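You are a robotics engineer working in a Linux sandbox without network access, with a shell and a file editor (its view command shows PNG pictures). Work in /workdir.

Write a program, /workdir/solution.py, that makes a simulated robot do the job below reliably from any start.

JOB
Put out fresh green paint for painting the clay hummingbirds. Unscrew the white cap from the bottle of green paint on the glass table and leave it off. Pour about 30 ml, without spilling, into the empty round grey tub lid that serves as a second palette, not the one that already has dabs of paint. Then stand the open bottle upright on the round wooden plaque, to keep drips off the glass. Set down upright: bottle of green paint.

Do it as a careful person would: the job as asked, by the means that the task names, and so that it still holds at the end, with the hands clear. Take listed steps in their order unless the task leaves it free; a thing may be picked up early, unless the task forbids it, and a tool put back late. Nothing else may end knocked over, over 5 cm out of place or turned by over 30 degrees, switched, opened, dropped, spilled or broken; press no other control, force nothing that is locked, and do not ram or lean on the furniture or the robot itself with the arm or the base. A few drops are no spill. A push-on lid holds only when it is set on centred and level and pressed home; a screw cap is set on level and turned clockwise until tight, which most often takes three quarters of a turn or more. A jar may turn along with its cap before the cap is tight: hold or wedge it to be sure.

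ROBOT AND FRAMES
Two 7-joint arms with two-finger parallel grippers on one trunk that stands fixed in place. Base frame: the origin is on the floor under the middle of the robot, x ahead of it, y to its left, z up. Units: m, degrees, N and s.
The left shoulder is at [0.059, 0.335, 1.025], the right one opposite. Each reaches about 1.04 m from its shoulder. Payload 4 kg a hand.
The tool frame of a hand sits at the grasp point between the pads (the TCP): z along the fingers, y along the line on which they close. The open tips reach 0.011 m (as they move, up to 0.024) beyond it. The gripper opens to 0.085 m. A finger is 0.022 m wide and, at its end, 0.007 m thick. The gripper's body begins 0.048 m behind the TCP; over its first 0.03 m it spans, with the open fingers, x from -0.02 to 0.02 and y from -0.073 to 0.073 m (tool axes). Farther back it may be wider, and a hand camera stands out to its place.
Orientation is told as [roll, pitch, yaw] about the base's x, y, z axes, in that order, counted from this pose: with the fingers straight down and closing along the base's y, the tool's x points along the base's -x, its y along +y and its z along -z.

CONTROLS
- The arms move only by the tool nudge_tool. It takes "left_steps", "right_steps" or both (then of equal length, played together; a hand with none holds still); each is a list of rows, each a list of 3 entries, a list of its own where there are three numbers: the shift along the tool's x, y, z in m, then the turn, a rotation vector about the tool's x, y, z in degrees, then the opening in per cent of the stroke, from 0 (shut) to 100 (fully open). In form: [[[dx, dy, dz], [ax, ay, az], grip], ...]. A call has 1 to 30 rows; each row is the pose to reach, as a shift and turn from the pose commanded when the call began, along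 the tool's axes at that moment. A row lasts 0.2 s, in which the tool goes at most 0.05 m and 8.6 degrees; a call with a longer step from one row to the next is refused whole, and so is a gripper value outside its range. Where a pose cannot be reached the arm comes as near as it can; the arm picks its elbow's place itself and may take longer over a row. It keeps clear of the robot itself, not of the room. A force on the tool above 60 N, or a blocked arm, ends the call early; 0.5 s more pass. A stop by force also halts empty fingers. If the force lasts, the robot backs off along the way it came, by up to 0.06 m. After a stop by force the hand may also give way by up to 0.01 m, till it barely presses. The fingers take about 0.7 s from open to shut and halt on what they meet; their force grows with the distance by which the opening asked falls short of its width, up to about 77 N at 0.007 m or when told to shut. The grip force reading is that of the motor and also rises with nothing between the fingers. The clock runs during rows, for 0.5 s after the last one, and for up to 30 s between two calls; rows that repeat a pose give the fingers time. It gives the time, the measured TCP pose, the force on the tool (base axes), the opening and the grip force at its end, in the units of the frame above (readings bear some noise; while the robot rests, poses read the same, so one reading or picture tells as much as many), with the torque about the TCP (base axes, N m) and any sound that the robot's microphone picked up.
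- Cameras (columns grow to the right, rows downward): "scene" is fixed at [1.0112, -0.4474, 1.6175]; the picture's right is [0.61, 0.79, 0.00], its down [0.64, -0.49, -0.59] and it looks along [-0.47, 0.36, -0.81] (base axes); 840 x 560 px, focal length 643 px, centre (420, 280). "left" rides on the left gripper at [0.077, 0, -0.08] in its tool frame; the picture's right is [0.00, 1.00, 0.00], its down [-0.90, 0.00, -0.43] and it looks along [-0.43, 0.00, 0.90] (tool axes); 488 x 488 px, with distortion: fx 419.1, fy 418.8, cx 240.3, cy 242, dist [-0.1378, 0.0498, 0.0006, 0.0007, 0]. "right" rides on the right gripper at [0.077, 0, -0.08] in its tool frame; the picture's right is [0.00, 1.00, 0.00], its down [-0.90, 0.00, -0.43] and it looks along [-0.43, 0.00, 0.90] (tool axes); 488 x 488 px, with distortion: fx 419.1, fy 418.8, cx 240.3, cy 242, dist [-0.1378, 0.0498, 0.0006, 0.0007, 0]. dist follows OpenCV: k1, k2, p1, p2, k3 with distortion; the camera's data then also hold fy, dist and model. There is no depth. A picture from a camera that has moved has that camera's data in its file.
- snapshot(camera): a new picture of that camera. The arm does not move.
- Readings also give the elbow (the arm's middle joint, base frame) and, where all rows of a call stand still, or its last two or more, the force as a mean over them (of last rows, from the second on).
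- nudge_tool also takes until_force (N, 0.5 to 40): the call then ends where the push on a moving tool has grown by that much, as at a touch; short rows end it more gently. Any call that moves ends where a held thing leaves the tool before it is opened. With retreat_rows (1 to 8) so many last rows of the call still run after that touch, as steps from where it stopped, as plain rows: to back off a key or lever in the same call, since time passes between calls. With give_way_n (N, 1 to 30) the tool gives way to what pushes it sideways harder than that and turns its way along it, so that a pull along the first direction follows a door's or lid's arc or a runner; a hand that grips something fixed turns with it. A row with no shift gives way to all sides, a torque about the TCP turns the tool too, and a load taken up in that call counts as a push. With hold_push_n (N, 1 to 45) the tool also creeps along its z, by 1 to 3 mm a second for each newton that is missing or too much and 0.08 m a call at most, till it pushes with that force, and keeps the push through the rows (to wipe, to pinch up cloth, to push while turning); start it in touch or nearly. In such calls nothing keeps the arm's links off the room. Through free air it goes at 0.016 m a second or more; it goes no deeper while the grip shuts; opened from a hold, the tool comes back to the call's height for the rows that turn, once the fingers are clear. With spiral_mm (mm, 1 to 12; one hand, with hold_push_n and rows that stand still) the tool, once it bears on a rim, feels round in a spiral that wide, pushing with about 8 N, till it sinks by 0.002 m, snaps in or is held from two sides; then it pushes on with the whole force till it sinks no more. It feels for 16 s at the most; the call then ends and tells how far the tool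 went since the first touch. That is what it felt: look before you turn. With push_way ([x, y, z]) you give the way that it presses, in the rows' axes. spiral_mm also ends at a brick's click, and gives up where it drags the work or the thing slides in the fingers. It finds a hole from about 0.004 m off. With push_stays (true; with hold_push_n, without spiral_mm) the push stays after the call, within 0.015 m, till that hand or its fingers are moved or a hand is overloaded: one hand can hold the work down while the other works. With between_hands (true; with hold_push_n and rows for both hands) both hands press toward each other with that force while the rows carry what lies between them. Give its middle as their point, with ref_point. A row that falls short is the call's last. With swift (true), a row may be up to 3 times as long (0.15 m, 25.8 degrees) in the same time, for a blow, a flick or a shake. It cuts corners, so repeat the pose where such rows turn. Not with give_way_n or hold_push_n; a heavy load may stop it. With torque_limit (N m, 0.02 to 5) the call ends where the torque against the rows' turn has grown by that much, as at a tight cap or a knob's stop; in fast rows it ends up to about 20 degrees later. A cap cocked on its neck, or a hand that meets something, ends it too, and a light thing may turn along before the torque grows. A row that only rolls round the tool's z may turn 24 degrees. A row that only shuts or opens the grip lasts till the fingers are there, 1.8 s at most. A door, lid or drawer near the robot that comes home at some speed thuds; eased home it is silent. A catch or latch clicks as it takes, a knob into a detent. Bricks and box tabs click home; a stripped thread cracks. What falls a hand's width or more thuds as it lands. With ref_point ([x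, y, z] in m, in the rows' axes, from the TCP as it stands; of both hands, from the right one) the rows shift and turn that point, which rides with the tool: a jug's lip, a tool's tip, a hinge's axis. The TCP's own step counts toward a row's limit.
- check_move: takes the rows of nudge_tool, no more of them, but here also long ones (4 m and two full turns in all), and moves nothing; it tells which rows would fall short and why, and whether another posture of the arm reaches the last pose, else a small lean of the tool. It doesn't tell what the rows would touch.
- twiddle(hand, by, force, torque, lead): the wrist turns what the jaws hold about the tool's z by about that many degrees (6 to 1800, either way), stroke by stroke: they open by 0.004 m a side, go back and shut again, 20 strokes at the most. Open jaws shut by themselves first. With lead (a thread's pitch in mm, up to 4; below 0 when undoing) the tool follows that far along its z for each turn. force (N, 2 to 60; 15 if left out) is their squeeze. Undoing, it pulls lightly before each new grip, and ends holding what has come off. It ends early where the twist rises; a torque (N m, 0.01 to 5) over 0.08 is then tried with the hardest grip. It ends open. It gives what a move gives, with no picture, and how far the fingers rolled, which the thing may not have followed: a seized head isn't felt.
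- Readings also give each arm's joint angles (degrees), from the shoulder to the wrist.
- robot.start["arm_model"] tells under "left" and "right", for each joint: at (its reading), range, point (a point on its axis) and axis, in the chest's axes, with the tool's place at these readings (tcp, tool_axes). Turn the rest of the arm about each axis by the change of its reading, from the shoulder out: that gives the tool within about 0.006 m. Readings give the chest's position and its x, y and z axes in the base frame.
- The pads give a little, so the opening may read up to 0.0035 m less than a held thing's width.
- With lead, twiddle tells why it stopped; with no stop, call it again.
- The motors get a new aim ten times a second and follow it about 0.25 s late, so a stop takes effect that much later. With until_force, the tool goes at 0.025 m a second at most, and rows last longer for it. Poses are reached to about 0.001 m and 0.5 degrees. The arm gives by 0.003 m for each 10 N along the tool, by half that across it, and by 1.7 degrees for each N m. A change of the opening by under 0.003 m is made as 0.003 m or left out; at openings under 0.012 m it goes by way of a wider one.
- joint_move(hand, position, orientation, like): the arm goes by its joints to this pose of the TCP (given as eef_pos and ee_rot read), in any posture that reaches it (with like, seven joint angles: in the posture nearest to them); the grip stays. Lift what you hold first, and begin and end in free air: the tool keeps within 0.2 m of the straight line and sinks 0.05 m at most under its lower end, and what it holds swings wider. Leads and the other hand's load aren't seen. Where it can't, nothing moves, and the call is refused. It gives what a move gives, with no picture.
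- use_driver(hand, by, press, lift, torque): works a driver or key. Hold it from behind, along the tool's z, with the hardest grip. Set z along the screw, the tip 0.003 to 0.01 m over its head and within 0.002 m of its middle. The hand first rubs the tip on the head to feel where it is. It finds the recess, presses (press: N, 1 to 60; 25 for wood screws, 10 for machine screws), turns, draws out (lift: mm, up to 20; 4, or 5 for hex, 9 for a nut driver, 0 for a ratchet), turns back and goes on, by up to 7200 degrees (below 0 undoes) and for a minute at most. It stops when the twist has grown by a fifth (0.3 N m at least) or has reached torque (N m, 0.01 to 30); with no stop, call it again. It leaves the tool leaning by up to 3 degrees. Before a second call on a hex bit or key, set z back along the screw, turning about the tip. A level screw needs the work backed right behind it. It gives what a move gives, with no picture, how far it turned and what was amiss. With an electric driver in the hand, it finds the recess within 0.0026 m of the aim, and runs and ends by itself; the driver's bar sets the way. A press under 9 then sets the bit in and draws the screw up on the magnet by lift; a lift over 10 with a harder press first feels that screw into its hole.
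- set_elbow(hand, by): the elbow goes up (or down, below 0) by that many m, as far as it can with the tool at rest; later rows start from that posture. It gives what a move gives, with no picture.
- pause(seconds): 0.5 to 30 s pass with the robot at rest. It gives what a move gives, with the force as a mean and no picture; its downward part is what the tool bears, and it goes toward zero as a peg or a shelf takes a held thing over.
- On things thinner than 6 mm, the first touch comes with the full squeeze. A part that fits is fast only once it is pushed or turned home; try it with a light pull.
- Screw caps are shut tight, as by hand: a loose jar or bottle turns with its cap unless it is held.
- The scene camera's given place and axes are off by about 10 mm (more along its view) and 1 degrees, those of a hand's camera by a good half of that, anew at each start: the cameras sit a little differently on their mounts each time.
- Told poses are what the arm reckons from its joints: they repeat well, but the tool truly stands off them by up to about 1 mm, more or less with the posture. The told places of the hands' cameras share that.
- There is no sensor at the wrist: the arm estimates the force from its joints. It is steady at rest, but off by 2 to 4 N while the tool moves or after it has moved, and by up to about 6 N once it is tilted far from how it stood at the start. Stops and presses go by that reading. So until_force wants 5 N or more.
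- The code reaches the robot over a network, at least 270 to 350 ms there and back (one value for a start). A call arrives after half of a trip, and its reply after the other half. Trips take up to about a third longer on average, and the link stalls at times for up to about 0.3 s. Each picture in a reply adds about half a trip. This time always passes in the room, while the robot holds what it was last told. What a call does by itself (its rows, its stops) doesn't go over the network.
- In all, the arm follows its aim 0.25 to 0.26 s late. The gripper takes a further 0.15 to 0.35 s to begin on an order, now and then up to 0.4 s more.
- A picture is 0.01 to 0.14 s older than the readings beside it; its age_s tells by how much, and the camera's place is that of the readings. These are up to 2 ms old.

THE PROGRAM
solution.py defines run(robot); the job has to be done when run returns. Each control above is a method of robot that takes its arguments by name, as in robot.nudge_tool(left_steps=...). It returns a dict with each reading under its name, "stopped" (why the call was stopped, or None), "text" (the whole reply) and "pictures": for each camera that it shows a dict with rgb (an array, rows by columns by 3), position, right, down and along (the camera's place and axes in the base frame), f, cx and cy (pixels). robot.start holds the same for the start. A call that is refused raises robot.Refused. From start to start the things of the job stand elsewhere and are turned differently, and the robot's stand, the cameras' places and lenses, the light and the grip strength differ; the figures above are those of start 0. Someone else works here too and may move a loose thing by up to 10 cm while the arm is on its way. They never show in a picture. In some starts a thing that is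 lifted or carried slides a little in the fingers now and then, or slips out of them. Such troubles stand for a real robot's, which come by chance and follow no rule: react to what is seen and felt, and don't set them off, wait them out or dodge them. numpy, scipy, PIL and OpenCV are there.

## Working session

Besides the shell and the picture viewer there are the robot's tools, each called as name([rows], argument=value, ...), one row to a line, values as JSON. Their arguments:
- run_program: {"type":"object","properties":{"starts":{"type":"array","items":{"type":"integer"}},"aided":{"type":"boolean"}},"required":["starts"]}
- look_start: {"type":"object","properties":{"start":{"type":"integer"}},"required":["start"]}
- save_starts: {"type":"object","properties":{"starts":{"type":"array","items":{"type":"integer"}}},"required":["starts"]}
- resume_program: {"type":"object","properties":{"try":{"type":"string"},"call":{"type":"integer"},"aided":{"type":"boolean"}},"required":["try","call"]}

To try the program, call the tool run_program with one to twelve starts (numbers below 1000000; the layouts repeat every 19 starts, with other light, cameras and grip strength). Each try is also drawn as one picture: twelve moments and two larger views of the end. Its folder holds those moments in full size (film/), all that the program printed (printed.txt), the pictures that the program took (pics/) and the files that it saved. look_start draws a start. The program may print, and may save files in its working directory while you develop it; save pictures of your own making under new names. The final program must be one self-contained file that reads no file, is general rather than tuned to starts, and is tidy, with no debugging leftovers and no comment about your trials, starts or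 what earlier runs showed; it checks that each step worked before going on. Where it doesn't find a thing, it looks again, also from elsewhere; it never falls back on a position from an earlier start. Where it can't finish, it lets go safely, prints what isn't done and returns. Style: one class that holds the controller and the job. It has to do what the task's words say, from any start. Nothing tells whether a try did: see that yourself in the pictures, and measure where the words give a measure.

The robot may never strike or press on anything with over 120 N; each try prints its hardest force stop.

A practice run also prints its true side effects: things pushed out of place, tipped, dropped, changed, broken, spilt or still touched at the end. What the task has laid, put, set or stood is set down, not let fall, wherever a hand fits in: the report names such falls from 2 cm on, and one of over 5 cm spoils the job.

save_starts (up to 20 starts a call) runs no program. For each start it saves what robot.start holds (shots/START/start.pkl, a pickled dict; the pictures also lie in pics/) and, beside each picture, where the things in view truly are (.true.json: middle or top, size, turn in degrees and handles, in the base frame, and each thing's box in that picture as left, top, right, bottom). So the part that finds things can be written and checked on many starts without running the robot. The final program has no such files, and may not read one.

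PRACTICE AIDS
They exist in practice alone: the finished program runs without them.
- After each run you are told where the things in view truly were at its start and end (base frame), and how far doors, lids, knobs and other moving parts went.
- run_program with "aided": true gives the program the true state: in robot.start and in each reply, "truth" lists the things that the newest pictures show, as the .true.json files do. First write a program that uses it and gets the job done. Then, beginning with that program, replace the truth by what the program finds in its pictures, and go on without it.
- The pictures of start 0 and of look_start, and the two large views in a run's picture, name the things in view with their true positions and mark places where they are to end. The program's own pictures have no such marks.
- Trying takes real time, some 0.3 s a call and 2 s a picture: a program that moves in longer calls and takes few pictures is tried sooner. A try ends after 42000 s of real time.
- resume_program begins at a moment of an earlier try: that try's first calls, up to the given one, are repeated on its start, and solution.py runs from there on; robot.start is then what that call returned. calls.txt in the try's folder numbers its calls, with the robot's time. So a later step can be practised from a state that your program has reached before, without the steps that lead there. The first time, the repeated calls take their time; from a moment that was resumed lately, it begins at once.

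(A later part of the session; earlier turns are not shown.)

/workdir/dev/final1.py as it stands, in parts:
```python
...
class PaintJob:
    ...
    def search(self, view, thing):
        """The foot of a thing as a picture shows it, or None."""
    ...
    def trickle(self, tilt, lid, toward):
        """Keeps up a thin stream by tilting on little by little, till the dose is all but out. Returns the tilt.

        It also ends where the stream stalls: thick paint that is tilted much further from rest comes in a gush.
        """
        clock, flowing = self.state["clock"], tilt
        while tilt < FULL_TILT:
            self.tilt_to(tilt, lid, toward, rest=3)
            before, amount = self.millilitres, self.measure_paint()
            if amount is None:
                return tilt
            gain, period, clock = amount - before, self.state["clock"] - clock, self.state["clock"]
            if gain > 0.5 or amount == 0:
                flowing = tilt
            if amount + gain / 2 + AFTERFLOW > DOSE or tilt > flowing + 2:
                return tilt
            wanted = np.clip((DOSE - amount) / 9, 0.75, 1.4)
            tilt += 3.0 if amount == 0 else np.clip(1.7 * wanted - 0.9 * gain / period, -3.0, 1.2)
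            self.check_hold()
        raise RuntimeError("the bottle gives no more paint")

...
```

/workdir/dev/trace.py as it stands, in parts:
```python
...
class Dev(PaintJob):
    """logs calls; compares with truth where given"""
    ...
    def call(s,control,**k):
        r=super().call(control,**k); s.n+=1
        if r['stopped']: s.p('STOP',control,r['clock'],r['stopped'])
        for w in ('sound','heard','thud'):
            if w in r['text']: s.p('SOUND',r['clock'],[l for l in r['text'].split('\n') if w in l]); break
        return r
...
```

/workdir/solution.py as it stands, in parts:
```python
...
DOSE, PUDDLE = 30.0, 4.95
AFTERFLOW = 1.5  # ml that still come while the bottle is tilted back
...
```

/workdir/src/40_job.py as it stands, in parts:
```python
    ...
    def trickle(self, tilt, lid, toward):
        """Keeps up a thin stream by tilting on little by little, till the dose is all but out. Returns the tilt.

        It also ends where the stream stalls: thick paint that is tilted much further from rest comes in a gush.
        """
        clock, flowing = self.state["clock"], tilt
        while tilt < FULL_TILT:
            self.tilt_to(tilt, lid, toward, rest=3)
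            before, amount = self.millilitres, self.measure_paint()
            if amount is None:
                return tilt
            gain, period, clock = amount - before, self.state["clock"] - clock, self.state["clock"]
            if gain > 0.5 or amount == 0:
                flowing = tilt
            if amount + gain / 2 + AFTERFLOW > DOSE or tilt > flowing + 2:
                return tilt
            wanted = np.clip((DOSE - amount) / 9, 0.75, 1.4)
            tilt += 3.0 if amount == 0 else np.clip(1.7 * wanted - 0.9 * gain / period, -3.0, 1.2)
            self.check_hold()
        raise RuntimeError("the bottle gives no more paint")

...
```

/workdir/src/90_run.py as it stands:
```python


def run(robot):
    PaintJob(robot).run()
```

```bash
cd /workdir && for d in runs/016_* runs/017_* runs/018_*; do python - "$d" <<'E'
import sys,re
d=sys.argv[1]
try: L=[l for l in open(d+'/log.txt') if 'paint #' in l]
except Exception as e: print(d,'nolog'); sys.exit()
o=[]
for l in L:
    m=re.search(r'paint #\d+ ([\d.]+) tilt ([\d.]+) (?:ml ([\d.]+))?',l)
    if m and m.group(3) and float(m.group(3))>12: o.append('%s:%s'%(round(float(m.group(2)),1),m.group(3)))
print(d[5:],' '.join(o[-11:]))
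E
done
```

```text
016_start57 91.8:13.8 92.5:18.3 93.3:22.3 93.4:25.3 93.7:27.2 94.4:29.8 45.0:33.0
016_start58 93.6:13.0 94.6:17.7 95.6:23.1 95.4:26.4 95.7:28.8 45.0:30.4
016_start59 88.8:12.2 89.7:16.4 90.8:20.7 91.2:25.4 91.0:28.7 45.0:30.3
016_start60 94.8:12.9 95.9:16.7 97.1:20.4 97.7:25.1 97.5:27.8 45.0:29.7
016_start61 90.6:13.6 91.6:18.9 92.3:23.2 92.4:27.0 45.0:29.9
016_start62 90.6:13.2 91.6:17.9 92.6:22.6 92.6:26.6 45.0:30.8
016_start63 91.9:13.2 92.9:17.6 93.9:22.4 94.1:25.9 94.5:28.5 45.0:30.6
016_start64 93.6:13.3 94.6:17.7 95.6:21.6 95.9:25.2 96.2:28.5 45.0:31.0
016_start65 90.3:14.7 91.3:19.3 92.0:24.1 91.9:28.0 45.0:30.6
016_start66 92.0:12.9 93.2:17.1 94.4:22.3 94.6:27.1 45.0:30.1
016_start67 93.5:12.9 94.5:17.1 95.6:21.6 95.8:25.6 95.9:28.3 45.0:30.1
016_start68 88.8:13.2 89.4:18.0 90.2:22.2 90.6:26.2 90.6:29.0 45.0:30.5
017_start69 91.6:16.2 92.4:19.9 93.2:23.5 93.5:27.2 45.0:30.6
017_start70 91.7:14.6 92.5:19.3 93.1:23.6 93.1:26.0 93.6:29.2 45.0:31.8
017_start71 91.8:14.0 92.5:18.6 93.5:22.3 93.9:26.1 94.0:29.2 45.0:30.6
017_start72 90.7:18.1 89.9:24.7 89.4:27.2 90.1:28.6 45.0:28.3
017_start73 94.8:13.4 95.9:18.1 96.7:22.8 96.6:26.0 96.9:28.2 45.0:30.0
017_start74 91.6:16.2 92.6:20.9 92.9:25.3 93.1:28.8 45.0:30.8
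017_start75 93.5:13.5 94.5:18.5 95.2:23.1 95.2:26.0 95.6:28.5 45.0:30.2
017_start76 94.2:13.4 94.1:20.1 94.2:24.1 94.6:26.6 95.3:29.0 45.0:30.6
017_start77 89.2:15.7 90.0:20.7 90.5:24.9 90.8:28.6 45.0:31.2
017_start78 90.1:16.0 91.1:20.3 91.7:25.3 91.6:28.6 45.0:31.2
017_start79 92.7:16.4 93.7:20.3 94.5:24.6 94.7:28.3 45.0:30.3
017_start80 91.2:12.9 90.8:19.6 90.8:23.3 91.0:25.4 91.6:27.0 92.5:29.2 45.0:30.5
018_start57 91.8:15.3 92.8:19.9 93.5:24.6 93.4:27.4 45.0:30.2
018_start59 89.7:16.5 90.7:20.4 91.3:24.9 91.2:28.4 45.0:30.8
018_start60 94.9:13.5 95.6:17.7 96.6:21.2 97.2:24.6 97.5:27.3 45.0:28.7
018_start61 90.6:14.2 91.6:19.7 92.1:23.9 92.1:27.5 45.0:30.5
018_start62 90.6:13.3 91.6:18.4 92.4:23.1 92.3:26.5 92.6:29.1 45.0:31.9
018_start64 93.6:13.9 94.8:19.2 95.5:22.8 95.9:26.7 45.0:29.6
018_start66 95.6:26.7 45.0:31.1
018_start67 93.6:13.7 94.5:18.8 95.1:22.2 95.6:25.4 95.9:28.2 45.0:30.9
018_start68 88.9:16.0 89.8:20.3 90.6:26.0 45.0:28.2
018_start70 91.7:15.2 92.3:19.6 92.9:23.7 92.9:26.4 93.4:28.7 45.0:31.0
018_start73 94.5:15.0 95.2:17.8 96.4:21.4 96.9:25.8 97.0:29.5 45.0:31.6
018_start74 91.3:16.8 92.0:20.8 92.5:23.6 93.0:27.1 45.0:29.4
```

```bash
cd /workdir && cat mk.sh && python - <<'E'
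p='src/40_job.py'
s=open(p).read()
old='''        """Keeps up a thin stream by tilting on little by little, till the dose is all but out. Returns the tilt.

        It also ends where the stream stalls: thick paint that is tilted much further from rest comes in a gush.
        """'''
new='''        """Keeps up a thin stream by tilting on little by little, till the dose is all but out.

        It also ends where the stream stalls: thick paint that is tilted much further from rest comes in a gush.
        Returns the tilt for topping up, which is just beyond the last one at which paint came.
        """'''
assert old in s
s=s.replace(old,new)
old='''            if amount + gain / 2 + AFTERFLOW > DOSE or tilt > flowing + 2:
                return tilt
'''
new='''            if amount + gain / 2 + AFTERFLOW > DOSE or tilt > flowing + 2:
                return flowing + 0.8
'''
assert old in s
s=s.replace(old,new)
open(p,'w').write(s)
E
cat > dev/stall.py <<'E'

# practice only: lets the stream run dry once, part way through the dose
_mp=Dev.measure_paint
def _stalling(s):
    r=_mp(s)
    if r and r>14 and s.tilt>60 and not getattr(s,'stalled',False):
        s.stalled=True; s.p('FORCED REST'); s.call('pause',seconds=15); r=_mp(s)
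    return r
Dev.measure_paint=_stalling
E
./mk.sh dev/trace.py && python -c "import ast;ast.parse(open('solution.py').read())" && grep -n "flowing" solution.py
```

```text
#!/bin/bash
# mk.sh [extra files]: no argument builds the final program
cd /workdir
(cat src/00_head.py; echo; echo "class PaintJob:"; cat src/05*.py src/[1-8]*.py; if [ $# = 0 ]; then cat src/90_run.py; else cat "$@"; fi) > solution.py
python -m pyflakes solution.py 2>/dev/null; python -c "import ast;ast.parse(open('solution.py').read())"
898:        clock, flowing = self.state["clock"], tilt
906:                flowing = tilt
907:            if amount + gain / 2 + AFTERFLOW > DOSE or tilt > flowing + 2:
908:                return flowing + 0.8
```

run_program(starts=[4711])

```text
start 4711: the program ran to its end; ended at 269 s after 129 calls; force stops 0; side effects: none; picture: runs/021_start4711/film.png
truly, at the start (base frame, m): bottle of green paint middle [0.675, 0.122, 0.801], turned 82.0 degrees; spare tub lid middle [0.765, 0.289, 0.745], turned 8.0 degrees; round wooden plaque middle [0.656, -0.345, 0.746], turned 48.0 degrees; bottle cap middle [0.675, 0.122, 0.857], turned 82.0 degrees; bottle cap middle [0.905, -0.245, 0.857], turned -80.0 degrees
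truly, at the end (base frame, m): bottle of green paint middle [0.655, -0.342, 0.813], turned 83.0 degrees; spare tub lid middle [0.765, 0.289, 0.745], turned 8.0 degrees; round wooden plaque middle [0.656, -0.345, 0.746], turned 48.0 degrees; bottle cap middle [0.905, -0.245, 0.857], turned -80.0 degrees; bottle of yellow paint middle [0.905, -0.245, 0.801], turned -80.0 degrees; bottle cap middle [0.908, -0.18, 0.857], turned -100.0 degrees; used-up paint tub middle [0.9, -0.555, 0.755], turned 20.0 degrees; turntable plate middle [0.97, -0.43, 0.787], turned to -0.0 degrees (shut 0.0, open 360.0); bottle of orange paint middle [0.908, -0.18, 0.801], turned -100.0 degrees; bottle cap middle [0.962, -0.235, 0.857], turned -70.0 degrees
truly, parts that move: turntable plate turns from 0 (shut) to 360 (open) degrees: -0 at the start, -0 to -0 on the way, -0 at the end
Done, with about 31 ml of paint in the lid.
```

```bash
cd /workdir && grep 'paint #' runs/021_start4711/log.txt | cut -c1-90; tail -5 solution.py
```

```text
    paint #19 155.1 tilt 45.0 ml 0.0 area 0.0 (0.8, 0.92)
    paint #20 159.6 tilt 63.0 ml 0.0 area 0.0 (0.82, 0.94)
    paint #22 163.4 tilt 66.0 ml 0.0 area 0.0 (0.81, 0.93)
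    paint #24 166.7 tilt 69.0 ml 0.0 area 0.0 (0.82, 0.93)
    paint #26 169.8 tilt 72.0 ml 0.0 area 0.0 (0.82, 0.92)
    paint #28 172.8 tilt 75.0 ml 0.0 area 0.0 (0.87, 0.96)
    paint #30 175.8 tilt 78.0 ml 0.0 area 0.0 (0.85, 0.94)
    paint #32 178.9 tilt 81.0 ml 0.0 area 0.0 (0.83, 0.94)
    paint #34 181.9 tilt 84.0 ml 0.0 area 0.0 (0.83, 0.93)
    paint #36 185.5 tilt 87.0 ml 0.0 area 0.0 (0.81, 0.93)
    paint #38 188.6 tilt 90.0 ml 1.7 area 7.6 (0.79, 0.92)
    paint #40 192.3 tilt 91.2 ml 7.9 area 25.9 (0.8, 0.94)
    paint #42 195.9 tilt 92.1 ml 13.1 area 38.7 (0.77, 0.94)
    paint #44 199.5 tilt 93.2 ml 17.8 area 49.6 (0.76, 0.93)
    paint #46 203.1 tilt 94.3 ml 22.6 area 60.0 (0.72, 0.89)
    paint #48 206.1 tilt 94.5 ml 26.3 area 67.8 (0.75, 0.93)
    paint #50 209.7 tilt 94.6 ml 28.5 area 72.3 (0.75, 0.91)
    paint #51 220.8 tilt 45.0 ml 31.2 area 77.7 (0.75, 0.91)
    d=Dev(robot)
    try: d.run()
    except Exception as e: d.p(traceback.format_exc()); print('CRASH',repr(e)[:200])
    d.p('end',d.state['clock'],'front',d.front,d.places)
    pickle.dump(d.recs,open('recs.pkl','wb'))
```

```bash
cd /workdir && ./mk.sh dev/trace.py dev/stall.py && tail -12 solution.py
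```

```text
    except Exception as e: d.p(traceback.format_exc()); print('CRASH',repr(e)[:200])
    d.p('end',d.state['clock'],'front',d.front,d.places)
    pickle.dump(d.recs,open('recs.pkl','wb'))

# practice only: lets the stream run dry once, part way through the dose
_mp=Dev.measure_paint
def _stalling(s):
    r=_mp(s)
    if r and r>14 and s.tilt>60 and not getattr(s,'stalled',False):
        s.stalled=True; s.p('FORCED REST'); s.call('pause',seconds=15); r=_mp(s)
    return r
Dev.measure_paint=_stalling
```

run_program(starts=[4711,72,76,80,68,57], aided=true)

```text
start 4711: the program ran to its end; ended at 338 s after 152 calls; force stops 0; side effects: none; picture: runs/022_start4711/film.png
truly, at the start (base frame, m): bottle of green paint middle [0.675, 0.122, 0.801], turned 82.0 degrees; spare tub lid middle [0.765, 0.289, 0.745], turned 8.0 degrees; round wooden plaque middle [0.656, -0.345, 0.746], turned 48.0 degrees; bottle cap middle [0.675, 0.122, 0.857], turned 82.0 degrees; bottle cap middle [0.905, -0.245, 0.857], turned -80.0 degrees
truly, at the end (base frame, m): bottle of green paint middle [0.656, -0.342, 0.813], turned 82.0 degrees; spare tub lid middle [0.765, 0.289, 0.745], turned 8.0 degrees; round wooden plaque middle [0.656, -0.345, 0.746], turned 48.0 degrees; bottle cap middle [0.905, -0.245, 0.857], turned -80.0 degrees; bottle of yellow paint middle [0.905, -0.245, 0.801], turned -80.0 degrees; bottle cap middle [0.908, -0.18, 0.857], turned -100.0 degrees; used-up paint tub middle [0.9, -0.555, 0.755], turned 20.0 degrees; turntable plate middle [0.97, -0.43, 0.787], turned to -0.0 degrees (shut 0.0, open 360.0); bottle of orange paint middle [0.908, -0.18, 0.801], turned -100.0 degrees; bottle cap middle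 [0.962, -0.235, 0.857], turned -70.0 degrees
truly, parts that move: turntable plate turns from 0 (shut) to 360 (open) degrees: -0 at the start, -0 to -0 on the way, -0 at the end
Done, with about 35 ml of paint in the lid.

start 72: the program ran to its end; ended at 300 s after 137 calls; force stops 0; side effects: none; picture: runs/022_start72/film.png
truly, at the start (base frame, m): bottle of green paint middle [0.846, -0.095, 0.801], turned 171.0 degrees; spare tub lid middle [0.792, 0.241, 0.745], turned 179.0 degrees; round wooden plaque middle [0.801, -0.277, 0.746], turned -88.0 degrees; bottle cap middle [0.846, -0.095, 0.857], turned 171.0 degrees
truly, at the end (base frame, m): bottle of green paint middle [0.801, -0.275, 0.813], turned 169.0 degrees; spare tub lid middle [0.792, 0.241, 0.745], turned 179.0 degrees; round wooden plaque middle [0.801, -0.277, 0.746], turned -88.0 degrees; bottle cap middle [0.958, -0.13, 0.857], turned -100.0 degrees; bottle cap middle [0.955, -0.195, 0.857], turned -80.0 degrees; bottle of yellow paint middle [0.955, -0.195, 0.801], turned -80.0 degrees; bottle of orange paint middle [0.958, -0.13, 0.801], turned -100.0 degrees; bottle cap middle [1.012, -0.185, 0.857], turned -70.0 degrees; bottle of blue paint middle [1.012, -0.185, 0.801], turned -70.0 degrees; turntable plate middle [1.02, -0.38, 0.787], turned to -0.0 degrees (shut 0.0, open 360.0); used-up paint tub middle [0.95, -0.505, 0.755], turned 20.0 degrees; painting turntable middle [1.02, -0.38, 0.76], turned 0.0 degrees; bottle cap middle [0.669, 0.24, 0.749], turned 139.0 degrees
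truly, parts that move: turntable plate turns from 0 (shut) to 360 (open) degrees: -0 at the start, -0 to -0 on the way, -0 at the end; ink pad lid turns from 0 (shut) to 180 (open) degrees: -0 at the start, -0 to -0 on the way, -0 at the end
Done, with about 30 ml of paint in the lid.

start 76: the program ran to its end; ended at 306 s after 133 calls; force stops 0; side effects: none; picture: runs/022_start76/film.png
truly, at the start (base frame, m): bottle of green paint middle [0.643, 0.093, 0.801], turned -91.0 degrees; spare tub lid middle [0.668, 0.294, 0.745], turned -1.0 degrees; round wooden plaque middle [0.696, -0.409, 0.746], turned 95.0 degrees; bottle cap middle [0.643, 0.093, 0.857], turned -91.0 degrees; bottle cap middle [0.908, -0.23, 0.857], turned -100.0 degrees; bottle cap middle [0.905, -0.295, 0.857], turned -80.0 degrees
truly, at the end (base frame, m): bottle of green paint middle [0.696, -0.406, 0.813], turned -97.0 degrees; spare tub lid middle [0.668, 0.294, 0.745], turned -1.0 degrees; round wooden plaque middle [0.696, -0.409, 0.746], turned 95.0 degrees; bottle cap middle [0.908, -0.23, 0.857], turned -100.0 degrees; bottle cap middle [0.905, -0.295, 0.857], turned -80.0 degrees; bottle of orange paint middle [0.908, -0.23, 0.801], turned -100.0 degrees; bottle of yellow paint middle [0.905, -0.295, 0.801], turned -80.0 degrees; bottle cap middle [0.962, -0.285, 0.857], turned -70.0 degrees; used-up paint tub middle [0.9, -0.605, 0.755], turned 20.0 degrees; turntable plate middle [0.97, -0.48, 0.787], turned to -0.0 degrees (shut 0.0, open 360.0); bottle of blue paint middle [0.962, -0.285, 0.801], turned -70.0 degrees; painting turntable middle [0.97, -0.48, 0.76], turned 0.0 degrees
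truly, parts that move: turntable plate turns from 0 (shut) to 360 (open) degrees: -0 at the start, -0 to -0 on the way, -0 at the end; ink pad lid turns from 0 (shut) to 180 (open) degrees: -0 at the start, -0 to -0 on the way, -0 at the end
Done, with about 32 ml of paint in the lid.

start 80: the program ran to its end; ended at 278 s after 129 calls; force stops 0; side effects: none; picture: runs/022_start80/film.png
truly, at the start (base frame, m): bottle of green paint middle [0.869, 0.038, 0.801], turned -60.0 degrees; spare tub lid middle [0.756, 0.342, 0.745], turned -44.0 degrees; round wooden plaque middle [0.756, -0.266, 0.746], turned 4.0 degrees; bottle cap middle [0.869, 0.038, 0.857], turned -60.0 degrees; bottle cap middle [0.905, -0.195, 0.857], turned -80.0 degrees
truly, at the end (base frame, m): bottle of green paint middle [0.757, -0.266, 0.813], turned -85.0 degrees; spare tub lid middle [0.756, 0.342, 0.745], turned -44.0 degrees; round wooden plaque middle [0.756, -0.266, 0.746], turned 4.0 degrees; bottle cap middle [0.908, -0.13, 0.857], turned -100.0 degrees; bottle cap middle [0.905, -0.195, 0.857], turned -80.0 degrees; bottle of yellow paint middle [0.905, -0.195, 0.801], turned -80.0 degrees; bottle of orange paint middle [0.908, -0.13, 0.801], turned -100.0 degrees; bottle cap middle [0.962, -0.185, 0.857], turned -70.0 degrees; bottle of blue paint middle [0.962, -0.185, 0.801], turned -70.0 degrees; turntable plate middle [0.97, -0.38, 0.787], turned to -0.0 degrees (shut 0.0, open 360.0); painting turntable middle [0.97, -0.38, 0.76], turned 0.0 degrees; bottle cap middle [0.627, 0.24, 0.749], turned -100.0 degrees; used-up paint tub middle [0.9, -0.505, 0.755], turned 20.0 degrees
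truly, parts that move: turntable plate turns from 0 (shut) to 360 (open) degrees: -0 at the start, -0 to -0 on the way, -0 at the end; ink pad lid turns from 0 (shut) to 180 (open) degrees: -0 at the start, -0 to -0 on the way, -0 at the end
Done, with about 32 ml of paint in the lid.

start 68: the program ran to its end; ended at 287 s after 125 calls; force stops 0; side effects: none; picture: runs/022_start68/film.png
truly, at the start (base frame, m): bottle of green paint middle [0.635, 0.04, 0.801], turned -52.0 degrees; spare tub lid middle [0.733, 0.266, 0.745], turned -73.0 degrees; round wooden plaque middle [0.638, -0.334, 0.746], turned 116.0 degrees; bottle cap middle [0.635, 0.04, 0.857], turned -52.0 degrees
truly, at the end (base frame, m): bottle of green paint middle [0.637, -0.329, 0.813], turned -33.0 degrees; spare tub lid middle [0.733, 0.266, 0.745], turned -73.0 degrees; round wooden plaque middle [0.638, -0.334, 0.746], turned 116.0 degrees; bottle cap middle [0.855, -0.295, 0.857], turned -80.0 degrees; bottle of yellow paint middle [0.855, -0.295, 0.801], turned -80.0 degrees; bottle cap middle [0.858, -0.23, 0.857], turned -100.0 degrees; bottle of orange paint middle [0.858, -0.23, 0.801], turned -100.0 degrees; bottle cap middle [0.912, -0.285, 0.857], turned -70.0 degrees; bottle of blue paint middle [0.912, -0.285, 0.801], turned -70.0 degrees; turntable plate middle [0.92, -0.48, 0.787], turned to -0.0 degrees (shut 0.0, open 360.0); used-up paint tub middle [0.85, -0.605, 0.755], turned 20.0 degrees; painting turntable middle [0.92, -0.48, 0.76], turned 0.0 degrees; bottle cap middle [0.588, 0.171, 0.749], turned -118.0 degrees
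truly, parts that move: turntable plate turns from 0 (shut) to 360 (open) degrees: -0 at the start, -0 to -0 on the way, -0 at the end
Done, with about 32 ml of paint in the lid.

start 57: the program ran to its end; ended at 265 s after 122 calls; force stops 0; side effects: none; picture: runs/022_start57/film.png
truly, at the start (base frame, m): bottle of green paint middle [0.643, 0.093, 0.801], turned -91.0 degrees; spare tub lid middle [0.668, 0.294, 0.745], turned -1.0 degrees; round wooden plaque middle [0.696, -0.409, 0.746], turned 95.0 degrees; bottle cap middle [0.643, 0.093, 0.857], turned -91.0 degrees
truly, at the end (base frame, m): bottle of green paint middle [0.695, -0.404, 0.813], turned -92.0 degrees; spare tub lid middle [0.668, 0.294, 0.745], turned -1.0 degrees; round wooden plaque middle [0.696, -0.409, 0.746], turned 95.0 degrees; bottle cap middle [0.908, -0.23, 0.857], turned -100.0 degrees; bottle cap middle [0.905, -0.295, 0.857], turned -80.0 degrees; bottle of orange paint middle [0.908, -0.23, 0.801], turned -100.0 degrees; bottle of yellow paint middle [0.905, -0.295, 0.801], turned -80.0 degrees; bottle cap middle [0.962, -0.285, 0.857], turned -70.0 degrees; used-up paint tub middle [0.9, -0.605, 0.755], turned 20.0 degrees; turntable plate middle [0.97, -0.48, 0.787], turned to -0.0 degrees (shut 0.0, open 360.0); bottle of blue paint middle [0.962, -0.285, 0.801], turned -70.0 degrees; painting turntable middle [0.97, -0.48, 0.76], turned 0.0 degrees
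truly, parts that move: turntable plate turns from 0 (shut) to 360 (open) degrees: -0 at the start, -0 to -0 on the way, -0 at the end; ink pad lid turns from 0 (shut) to 180 (open) degrees: -0 at the start, -0 to -0 on the way, -0 at the end
Done, with about 27 ml of paint in the lid.
```

```bash
cd /workdir && for d in runs/022_*; do python - "$d" <<'E'
import sys,re
d=sys.argv[1]
o=[]
for l in open(d+'/log.txt'):
    if 'FORCED' in l: o.append('|REST|')
    m=re.search(r'paint #\d+ ([\d.]+) tilt ([\d.]+) (?:ml ([\d.]+))?',l)
    if m and m.group(3) and float(m.group(3))>0: o.append('%s:%s'%(round(float(m.group(2)),1),m.group(3)))
print(d[5:],' '.join(o))
E
done
```

```text
022_start4711 90.0:0.5 45.0:0.5 87.8:0.5 89.0:0.4 90.2:0.4 45.0:0.6 88.6:0.5 89.8:3.9 91.0:8.8 92.2:13.3 93.2:18.4 |REST| 93.2:25.8 45.0:24.8 94.0:25.0 95.2:26.3 96.1:30.8 45.0:34.9
022_start57 90.0:2.2 91.2:8.3 91.7:13.3 92.4:17.6 |REST| 92.4:26.4 45.0:27.2
022_start68 87.0:1.9 88.2:8.3 88.7:14.6 |REST| 88.7:23.2 45.0:23.0 89.5:22.5 90.7:23.5 91.7:28.8 45.0:31.6
022_start72 87.0:3.9 88.2:10.9 88.8:16.0 |REST| 88.8:22.8 45.0:22.6 89.6:22.0 90.8:24.8 91.4:28.7 45.0:30.3
022_start76 90.0:0.9 91.2:5.1 92.4:10.5 93.3:15.2 |REST| 93.3:25.6 45.0:25.4 94.1:25.5 95.3:24.8 96.5:28.3 45.0:31.7
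022_start80 90.0:4.8 91.0:13.7 90.8:19.1 |REST| 90.8:30.4 45.0:31.9
```

```bash
cd /workdir && python - <<'E'
p='src/40_job.py'
s=open(p).read()
new='''        """Keeps up a thin stream by tilting on little by little, till the dose is all but out. Returns the tilt.

        It also ends where the stream stalls: thick paint that is tilted much further from rest comes in a gush.
        """'''
old='''        """Keeps up a thin stream by tilting on little by little, till the dose is all but out.

        It also ends where the stream stalls: thick paint that is tilted much further from rest comes in a gush.
        Returns the tilt for topping up, which is just beyond the last one at which paint came.
        """'''
assert old in s
s=s.replace(old,new).replace("return flowing + 0.8","return tilt")
open(p,'w').write(s)
E
./mk.sh && cmp solution.py dev/final1.py && echo "back to final1" && python - <<'E'
p='/workdir/src/40_job.py'
s=open(p).read()
old='''            wanted = np.clip((DOSE - amount) / 9, 0.75, 1.4)
            tilt += 3.0 if amount == 0 else np.clip(1.7 * wanted - 0.9 * gain / period, -3.0, 1.2)
'''
new='''            wanted = np.clip((DOSE - amount) / 9, 0.75, 1.4)  # ml a second
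            longest = np.clip((DOSE - amount) / 10, 0.3, 1.2)  # degrees; each lets out about 4.5 ml
            tilt += 3.0 if amount == 0 else np.clip(1.7 * wanted - 0.9 * gain / period, -3.0, longest)
'''
assert old in s
open(p,'w').write(s.replace(old,new))
E
./mk.sh && diff solution.py dev/final1.py; ./mk.sh dev/trace.py dev/stall.py
```

```text
back to final1
908,910c908,909
<             wanted = np.clip((DOSE - amount) / 9, 0.75, 1.4)  # ml a second
<             longest = np.clip((DOSE - amount) / 10, 0.3, 1.2)  # degrees; each lets out about 4.5 ml
<             tilt += 3.0 if amount == 0 else np.clip(1.7 * wanted - 0.9 * gain / period, -3.0, longest)
---
>             wanted = np.clip((DOSE - amount) / 9, 0.75, 1.4)
>             tilt += 3.0 if amount == 0 else np.clip(1.7 * wanted - 0.9 * gain / period, -3.0, 1.2)
```

run_program(starts=[4711,72,76,80,68,57], aided=true)

```text
start 4711: the program ran to its end; ended at 306 s after 142 calls; force stops 0; side effects: none; picture: runs/023_start4711/film.png
truly, at the start (base frame, m): bottle of green paint middle [0.675, 0.122, 0.801], turned 82.0 degrees; spare tub lid middle [0.765, 0.289, 0.745], turned 8.0 degrees; round wooden plaque middle [0.656, -0.345, 0.746], turned 48.0 degrees; bottle cap middle [0.675, 0.122, 0.857], turned 82.0 degrees; bottle cap middle [0.905, -0.245, 0.857], turned -80.0 degrees
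truly, at the end (base frame, m): bottle of green paint middle [0.656, -0.343, 0.813], turned 85.0 degrees; spare tub lid middle [0.765, 0.289, 0.745], turned 8.0 degrees; round wooden plaque middle [0.656, -0.345, 0.746], turned 48.0 degrees; bottle cap middle [0.905, -0.245, 0.857], turned -80.0 degrees; bottle of yellow paint middle [0.905, -0.245, 0.801], turned -80.0 degrees; bottle cap middle [0.908, -0.18, 0.857], turned -100.0 degrees; used-up paint tub middle [0.9, -0.555, 0.755], turned 20.0 degrees; turntable plate middle [0.97, -0.43, 0.787], turned to -0.0 degrees (shut 0.0, open 360.0); bottle of orange paint middle [0.908, -0.18, 0.801], turned -100.0 degrees; bottle cap middle [0.962, -0.235, 0.857], turned -70.0 degrees
truly, parts that move: turntable plate turns from 0 (shut) to 360 (open) degrees: -0 at the start, -0 to -0 on the way, -0 at the end
Done, with about 31 ml of paint in the lid.

start 72: the program ran to its end; ended at 277 s after 126 calls; force stops 0; side effects: none; picture: runs/023_start72/film.png
truly, at the start (base frame, m): bottle of green paint middle [0.846, -0.095, 0.801], turned 171.0 degrees; spare tub lid middle [0.792, 0.241, 0.745], turned 179.0 degrees; round wooden plaque middle [0.801, -0.277, 0.746], turned -88.0 degrees; bottle cap middle [0.846, -0.095, 0.857], turned 171.0 degrees
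truly, at the end (base frame, m): bottle of green paint middle [0.803, -0.275, 0.813], turned 169.0 degrees; spare tub lid middle [0.792, 0.241, 0.745], turned 179.0 degrees; round wooden plaque middle [0.801, -0.277, 0.746], turned -88.0 degrees; bottle cap middle [0.958, -0.13, 0.857], turned -100.0 degrees; bottle cap middle [0.955, -0.195, 0.857], turned -80.0 degrees; bottle of yellow paint middle [0.955, -0.195, 0.801], turned -80.0 degrees; bottle of orange paint middle [0.958, -0.13, 0.801], turned -100.0 degrees; bottle cap middle [1.012, -0.185, 0.857], turned -70.0 degrees; bottle of blue paint middle [1.012, -0.185, 0.801], turned -70.0 degrees; turntable plate middle [1.02, -0.38, 0.787], turned to -0.0 degrees (shut 0.0, open 360.0); used-up paint tub middle [0.95, -0.505, 0.755], turned 20.0 degrees; painting turntable middle [1.02, -0.38, 0.76], turned 0.0 degrees; bottle cap middle [0.669, 0.24, 0.749], turned 135.0 degrees
truly, parts that move: turntable plate turns from 0 (shut) to 360 (open) degrees: -0 at the start, -0 to -0 on the way, -0 at the end; ink pad lid turns from 0 (shut) to 180 (open) degrees: -0 at the start, -0 to -0 on the way, -0 at the end
Done, with about 31 ml of paint in the lid.

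start 76: the program ran to its end; ended at 281 s after 119 calls; force stops 0; side effects: none; picture: runs/023_start76/film.png
truly, at the start (base frame, m): bottle of green paint middle [0.643, 0.093, 0.801], turned -91.0 degrees; spare tub lid middle [0.668, 0.294, 0.745], turned -1.0 degrees; round wooden plaque middle [0.696, -0.409, 0.746], turned 95.0 degrees; bottle cap middle [0.643, 0.093, 0.857], turned -91.0 degrees; bottle cap middle [0.908, -0.23, 0.857], turned -100.0 degrees; bottle cap middle [0.905, -0.295, 0.857], turned -80.0 degrees
truly, at the end (base frame, m): bottle of green paint middle [0.696, -0.406, 0.813], turned -87.0 degrees; spare tub lid middle [0.668, 0.294, 0.745], turned -1.0 degrees; round wooden plaque middle [0.696, -0.409, 0.746], turned 95.0 degrees; bottle cap middle [0.908, -0.23, 0.857], turned -100.0 degrees; bottle cap middle [0.905, -0.295, 0.857], turned -80.0 degrees; bottle of orange paint middle [0.908, -0.23, 0.801], turned -100.0 degrees; bottle of yellow paint middle [0.905, -0.295, 0.801], turned -80.0 degrees; bottle cap middle [0.962, -0.285, 0.857], turned -70.0 degrees; used-up paint tub middle [0.9, -0.605, 0.755], turned 20.0 degrees; turntable plate middle [0.97, -0.48, 0.787], turned to -0.0 degrees (shut 0.0, open 360.0); bottle of blue paint middle [0.962, -0.285, 0.801], turned -70.0 degrees; painting turntable middle [0.97, -0.48, 0.76], turned 0.0 degrees
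truly, parts that move: turntable plate turns from 0 (shut) to 360 (open) degrees: -0 at the start, -0 to -0 on the way, -0 at the end; ink pad lid turns from 0 (shut) to 180 (open) degrees: -0 at the start, -0 to -0 on the way, -0 at the end
Done, with about 27 ml of paint in the lid.

start 80: the program ran to its end; ended at 276 s after 129 calls; force stops 0; side effects: none; picture: runs/023_start80/film.png
truly, at the start (base frame, m): bottle of green paint middle [0.869, 0.038, 0.801], turned -60.0 degrees; spare tub lid middle [0.756, 0.342, 0.745], turned -44.0 degrees; round wooden plaque middle [0.756, -0.266, 0.746], turned 4.0 degrees; bottle cap middle [0.869, 0.038, 0.857], turned -60.0 degrees; bottle cap middle [0.905, -0.195, 0.857], turned -80.0 degrees
truly, at the end (base frame, m): bottle of green paint middle [0.757, -0.266, 0.813], turned -86.0 degrees; spare tub lid middle [0.756, 0.342, 0.745], turned -44.0 degrees; round wooden plaque middle [0.756, -0.266, 0.746], turned 4.0 degrees; bottle cap middle [0.908, -0.13, 0.857], turned -100.0 degrees; bottle cap middle [0.905, -0.195, 0.857], turned -80.0 degrees; bottle of yellow paint middle [0.905, -0.195, 0.801], turned -80.0 degrees; bottle of orange paint middle [0.908, -0.13, 0.801], turned -100.0 degrees; bottle cap middle [0.962, -0.185, 0.857], turned -70.0 degrees; bottle of blue paint middle [0.962, -0.185, 0.801], turned -70.0 degrees; turntable plate middle [0.97, -0.38, 0.787], turned to -0.0 degrees (shut 0.0, open 360.0); painting turntable middle [0.97, -0.38, 0.76], turned 0.0 degrees; bottle cap middle [0.628, 0.24, 0.749], turned -99.0 degrees; used-up paint tub middle [0.9, -0.505, 0.755], turned 20.0 degrees
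truly, parts that move: turntable plate turns from 0 (shut) to 360 (open) degrees: -0 at the start, -0 to -0 on the way, -0 at the end; ink pad lid turns from 0 (shut) to 180 (open) degrees: -0 at the start, -0 to -0 on the way, -0 at the end
Done, with about 28 ml of paint in the lid.

start 68: the program ran to its end; ended at 290 s after 128 calls; force stops 0; side effects: none; picture: runs/023_start68/film.png
truly, at the start (base frame, m): bottle of green paint middle [0.635, 0.04, 0.801], turned -52.0 degrees; spare tub lid middle [0.733, 0.266, 0.745], turned -73.0 degrees; round wooden plaque middle [0.638, -0.334, 0.746], turned 116.0 degrees; bottle cap middle [0.635, 0.04, 0.857], turned -52.0 degrees
truly, at the end (base frame, m): bottle of green paint middle [0.636, -0.33, 0.813], turned -31.0 degrees; spare tub lid middle [0.733, 0.266, 0.745], turned -73.0 degrees; round wooden plaque middle [0.638, -0.334, 0.746], turned 116.0 degrees; bottle cap middle [0.855, -0.295, 0.857], turned -80.0 degrees; bottle of yellow paint middle [0.855, -0.295, 0.801], turned -80.0 degrees; bottle cap middle [0.858, -0.23, 0.857], turned -100.0 degrees; bottle of orange paint middle [0.858, -0.23, 0.801], turned -100.0 degrees; bottle cap middle [0.912, -0.285, 0.857], turned -70.0 degrees; bottle of blue paint middle [0.912, -0.285, 0.801], turned -70.0 degrees; turntable plate middle [0.92, -0.48, 0.787], turned to -0.0 degrees (shut 0.0, open 360.0); used-up paint tub middle [0.85, -0.605, 0.755], turned 20.0 degrees; painting turntable middle [0.92, -0.48, 0.76], turned 0.0 degrees; bottle cap middle [0.589, 0.171, 0.749], turned -99.0 degrees
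truly, parts that move: turntable plate turns from 0 (shut) to 360 (open) degrees: -0 at the start, -0 to -0 on the way, -0 at the end
Done, with about 30 ml of paint in the lid.

start 57: the program ran to its end; ended at 292 s after 139 calls; force stops 0; side effects: none; picture: runs/023_start57/film.png
truly, at the start (base frame, m): bottle of green paint middle [0.643, 0.093, 0.801], turned -91.0 degrees; spare tub lid middle [0.668, 0.294, 0.745], turned -1.0 degrees; round wooden plaque middle [0.696, -0.409, 0.746], turned 95.0 degrees; bottle cap middle [0.643, 0.093, 0.857], turned -91.0 degrees
truly, at the end (base frame, m): bottle of green paint middle [0.695, -0.405, 0.813], turned -89.0 degrees; spare tub lid middle [0.668, 0.294, 0.745], turned -1.0 degrees; round wooden plaque middle [0.696, -0.409, 0.746], turned 95.0 degrees; bottle cap middle [0.908, -0.23, 0.857], turned -100.0 degrees; bottle cap middle [0.905, -0.295, 0.857], turned -80.0 degrees; bottle of orange paint middle [0.908, -0.23, 0.801], turned -100.0 degrees; bottle of yellow paint middle [0.905, -0.295, 0.801], turned -80.0 degrees; bottle cap middle [0.962, -0.285, 0.857], turned -70.0 degrees; used-up paint tub middle [0.9, -0.605, 0.755], turned 20.0 degrees; turntable plate middle [0.97, -0.48, 0.787], turned to -0.0 degrees (shut 0.0, open 360.0); bottle of blue paint middle [0.962, -0.285, 0.801], turned -70.0 degrees; painting turntable middle [0.97, -0.48, 0.76], turned 0.0 degrees
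truly, parts that move: turntable plate turns from 0 (shut) to 360 (open) degrees: -0 at the start, -0 to -0 on the way, -0 at the end; ink pad lid turns from 0 (shut) to 180 (open) degrees: -0 at the start, -0 to -0 on the way, -0 at the end
Done, with about 32 ml of paint in the lid.
```

```bash
cd /workdir && ./mk.sh && cp solution.py dev/final2.py && diff solution.py dev/final1.py; grep -nE "open\(|pickle|truth|imwrite|Dev\b" solution.py; tail -5 solution.py; for d in runs/023_*; do python - "$d" <<'E'
import sys,re
d=sys.argv[1]
o=[]
for l in open(d+'/log.txt'):
    if 'FORCED' in l: o.append('|REST|')
    m=re.search(r'paint #\d+ ([\d.]+) tilt ([\d.]+) (?:ml ([\d.]+))?',l)
    if m and m.group(3) and float(m.group(3))>0: o.append('%s:%s'%(round(float(m.group(2)),1),m.group(3)))
print(d[5:],' '.join(o))
E
done
```

```text
908,910c908,909
<             wanted = np.clip((DOSE - amount) / 9, 0.75, 1.4)  # ml a second
<             longest = np.clip((DOSE - amount) / 10, 0.3, 1.2)  # degrees; each lets out about 4.5 ml
<             tilt += 3.0 if amount == 0 else np.clip(1.7 * wanted - 0.9 * gain / period, -3.0, longest)
---
>             wanted = np.clip((DOSE - amount) / 9, 0.75, 1.4)
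>             tilt += 3.0 if amount == 0 else np.clip(1.7 * wanted - 0.9 * gain / period, -3.0, 1.2)
        return True


def run(robot):
    PaintJob(robot).run()
023_start4711 90.0:1.1 91.2:6.7 92.0:13.2 92.8:17.8 |REST| 92.8:26.0 45.0:25.4 92.8:25.2 93.3:25.2 93.8:26.0 94.1:26.9 94.5:27.1 94.8:29.4 45.0:31.5
023_start57 90.0:2.6 91.2:8.6 91.7:13.7 92.5:17.6 |REST| 92.5:22.5 93.3:22.5 94.0:22.5 94.8:21.7 45.0:21.6 94.8:23.0 95.5:28.8 45.0:32.1
023_start68 87.0:1.5 88.2:8.1 88.6:13.5 89.4:18.0 |REST| 89.4:26.9 45.0:26.8 89.4:26.2 89.7:26.2 90.1:28.6 45.0:30.0
023_start72 90.0:7.7 90.5:19.4 |REST| 90.5:31.0 45.0:30.8
023_start76 93.0:4.3 94.2:14.1 |REST| 94.2:27.4 45.0:27.1
023_start80 90.0:4.7 91.0:13.9 90.7:19.7 |REST| 90.7:28.4 45.0:27.7
```

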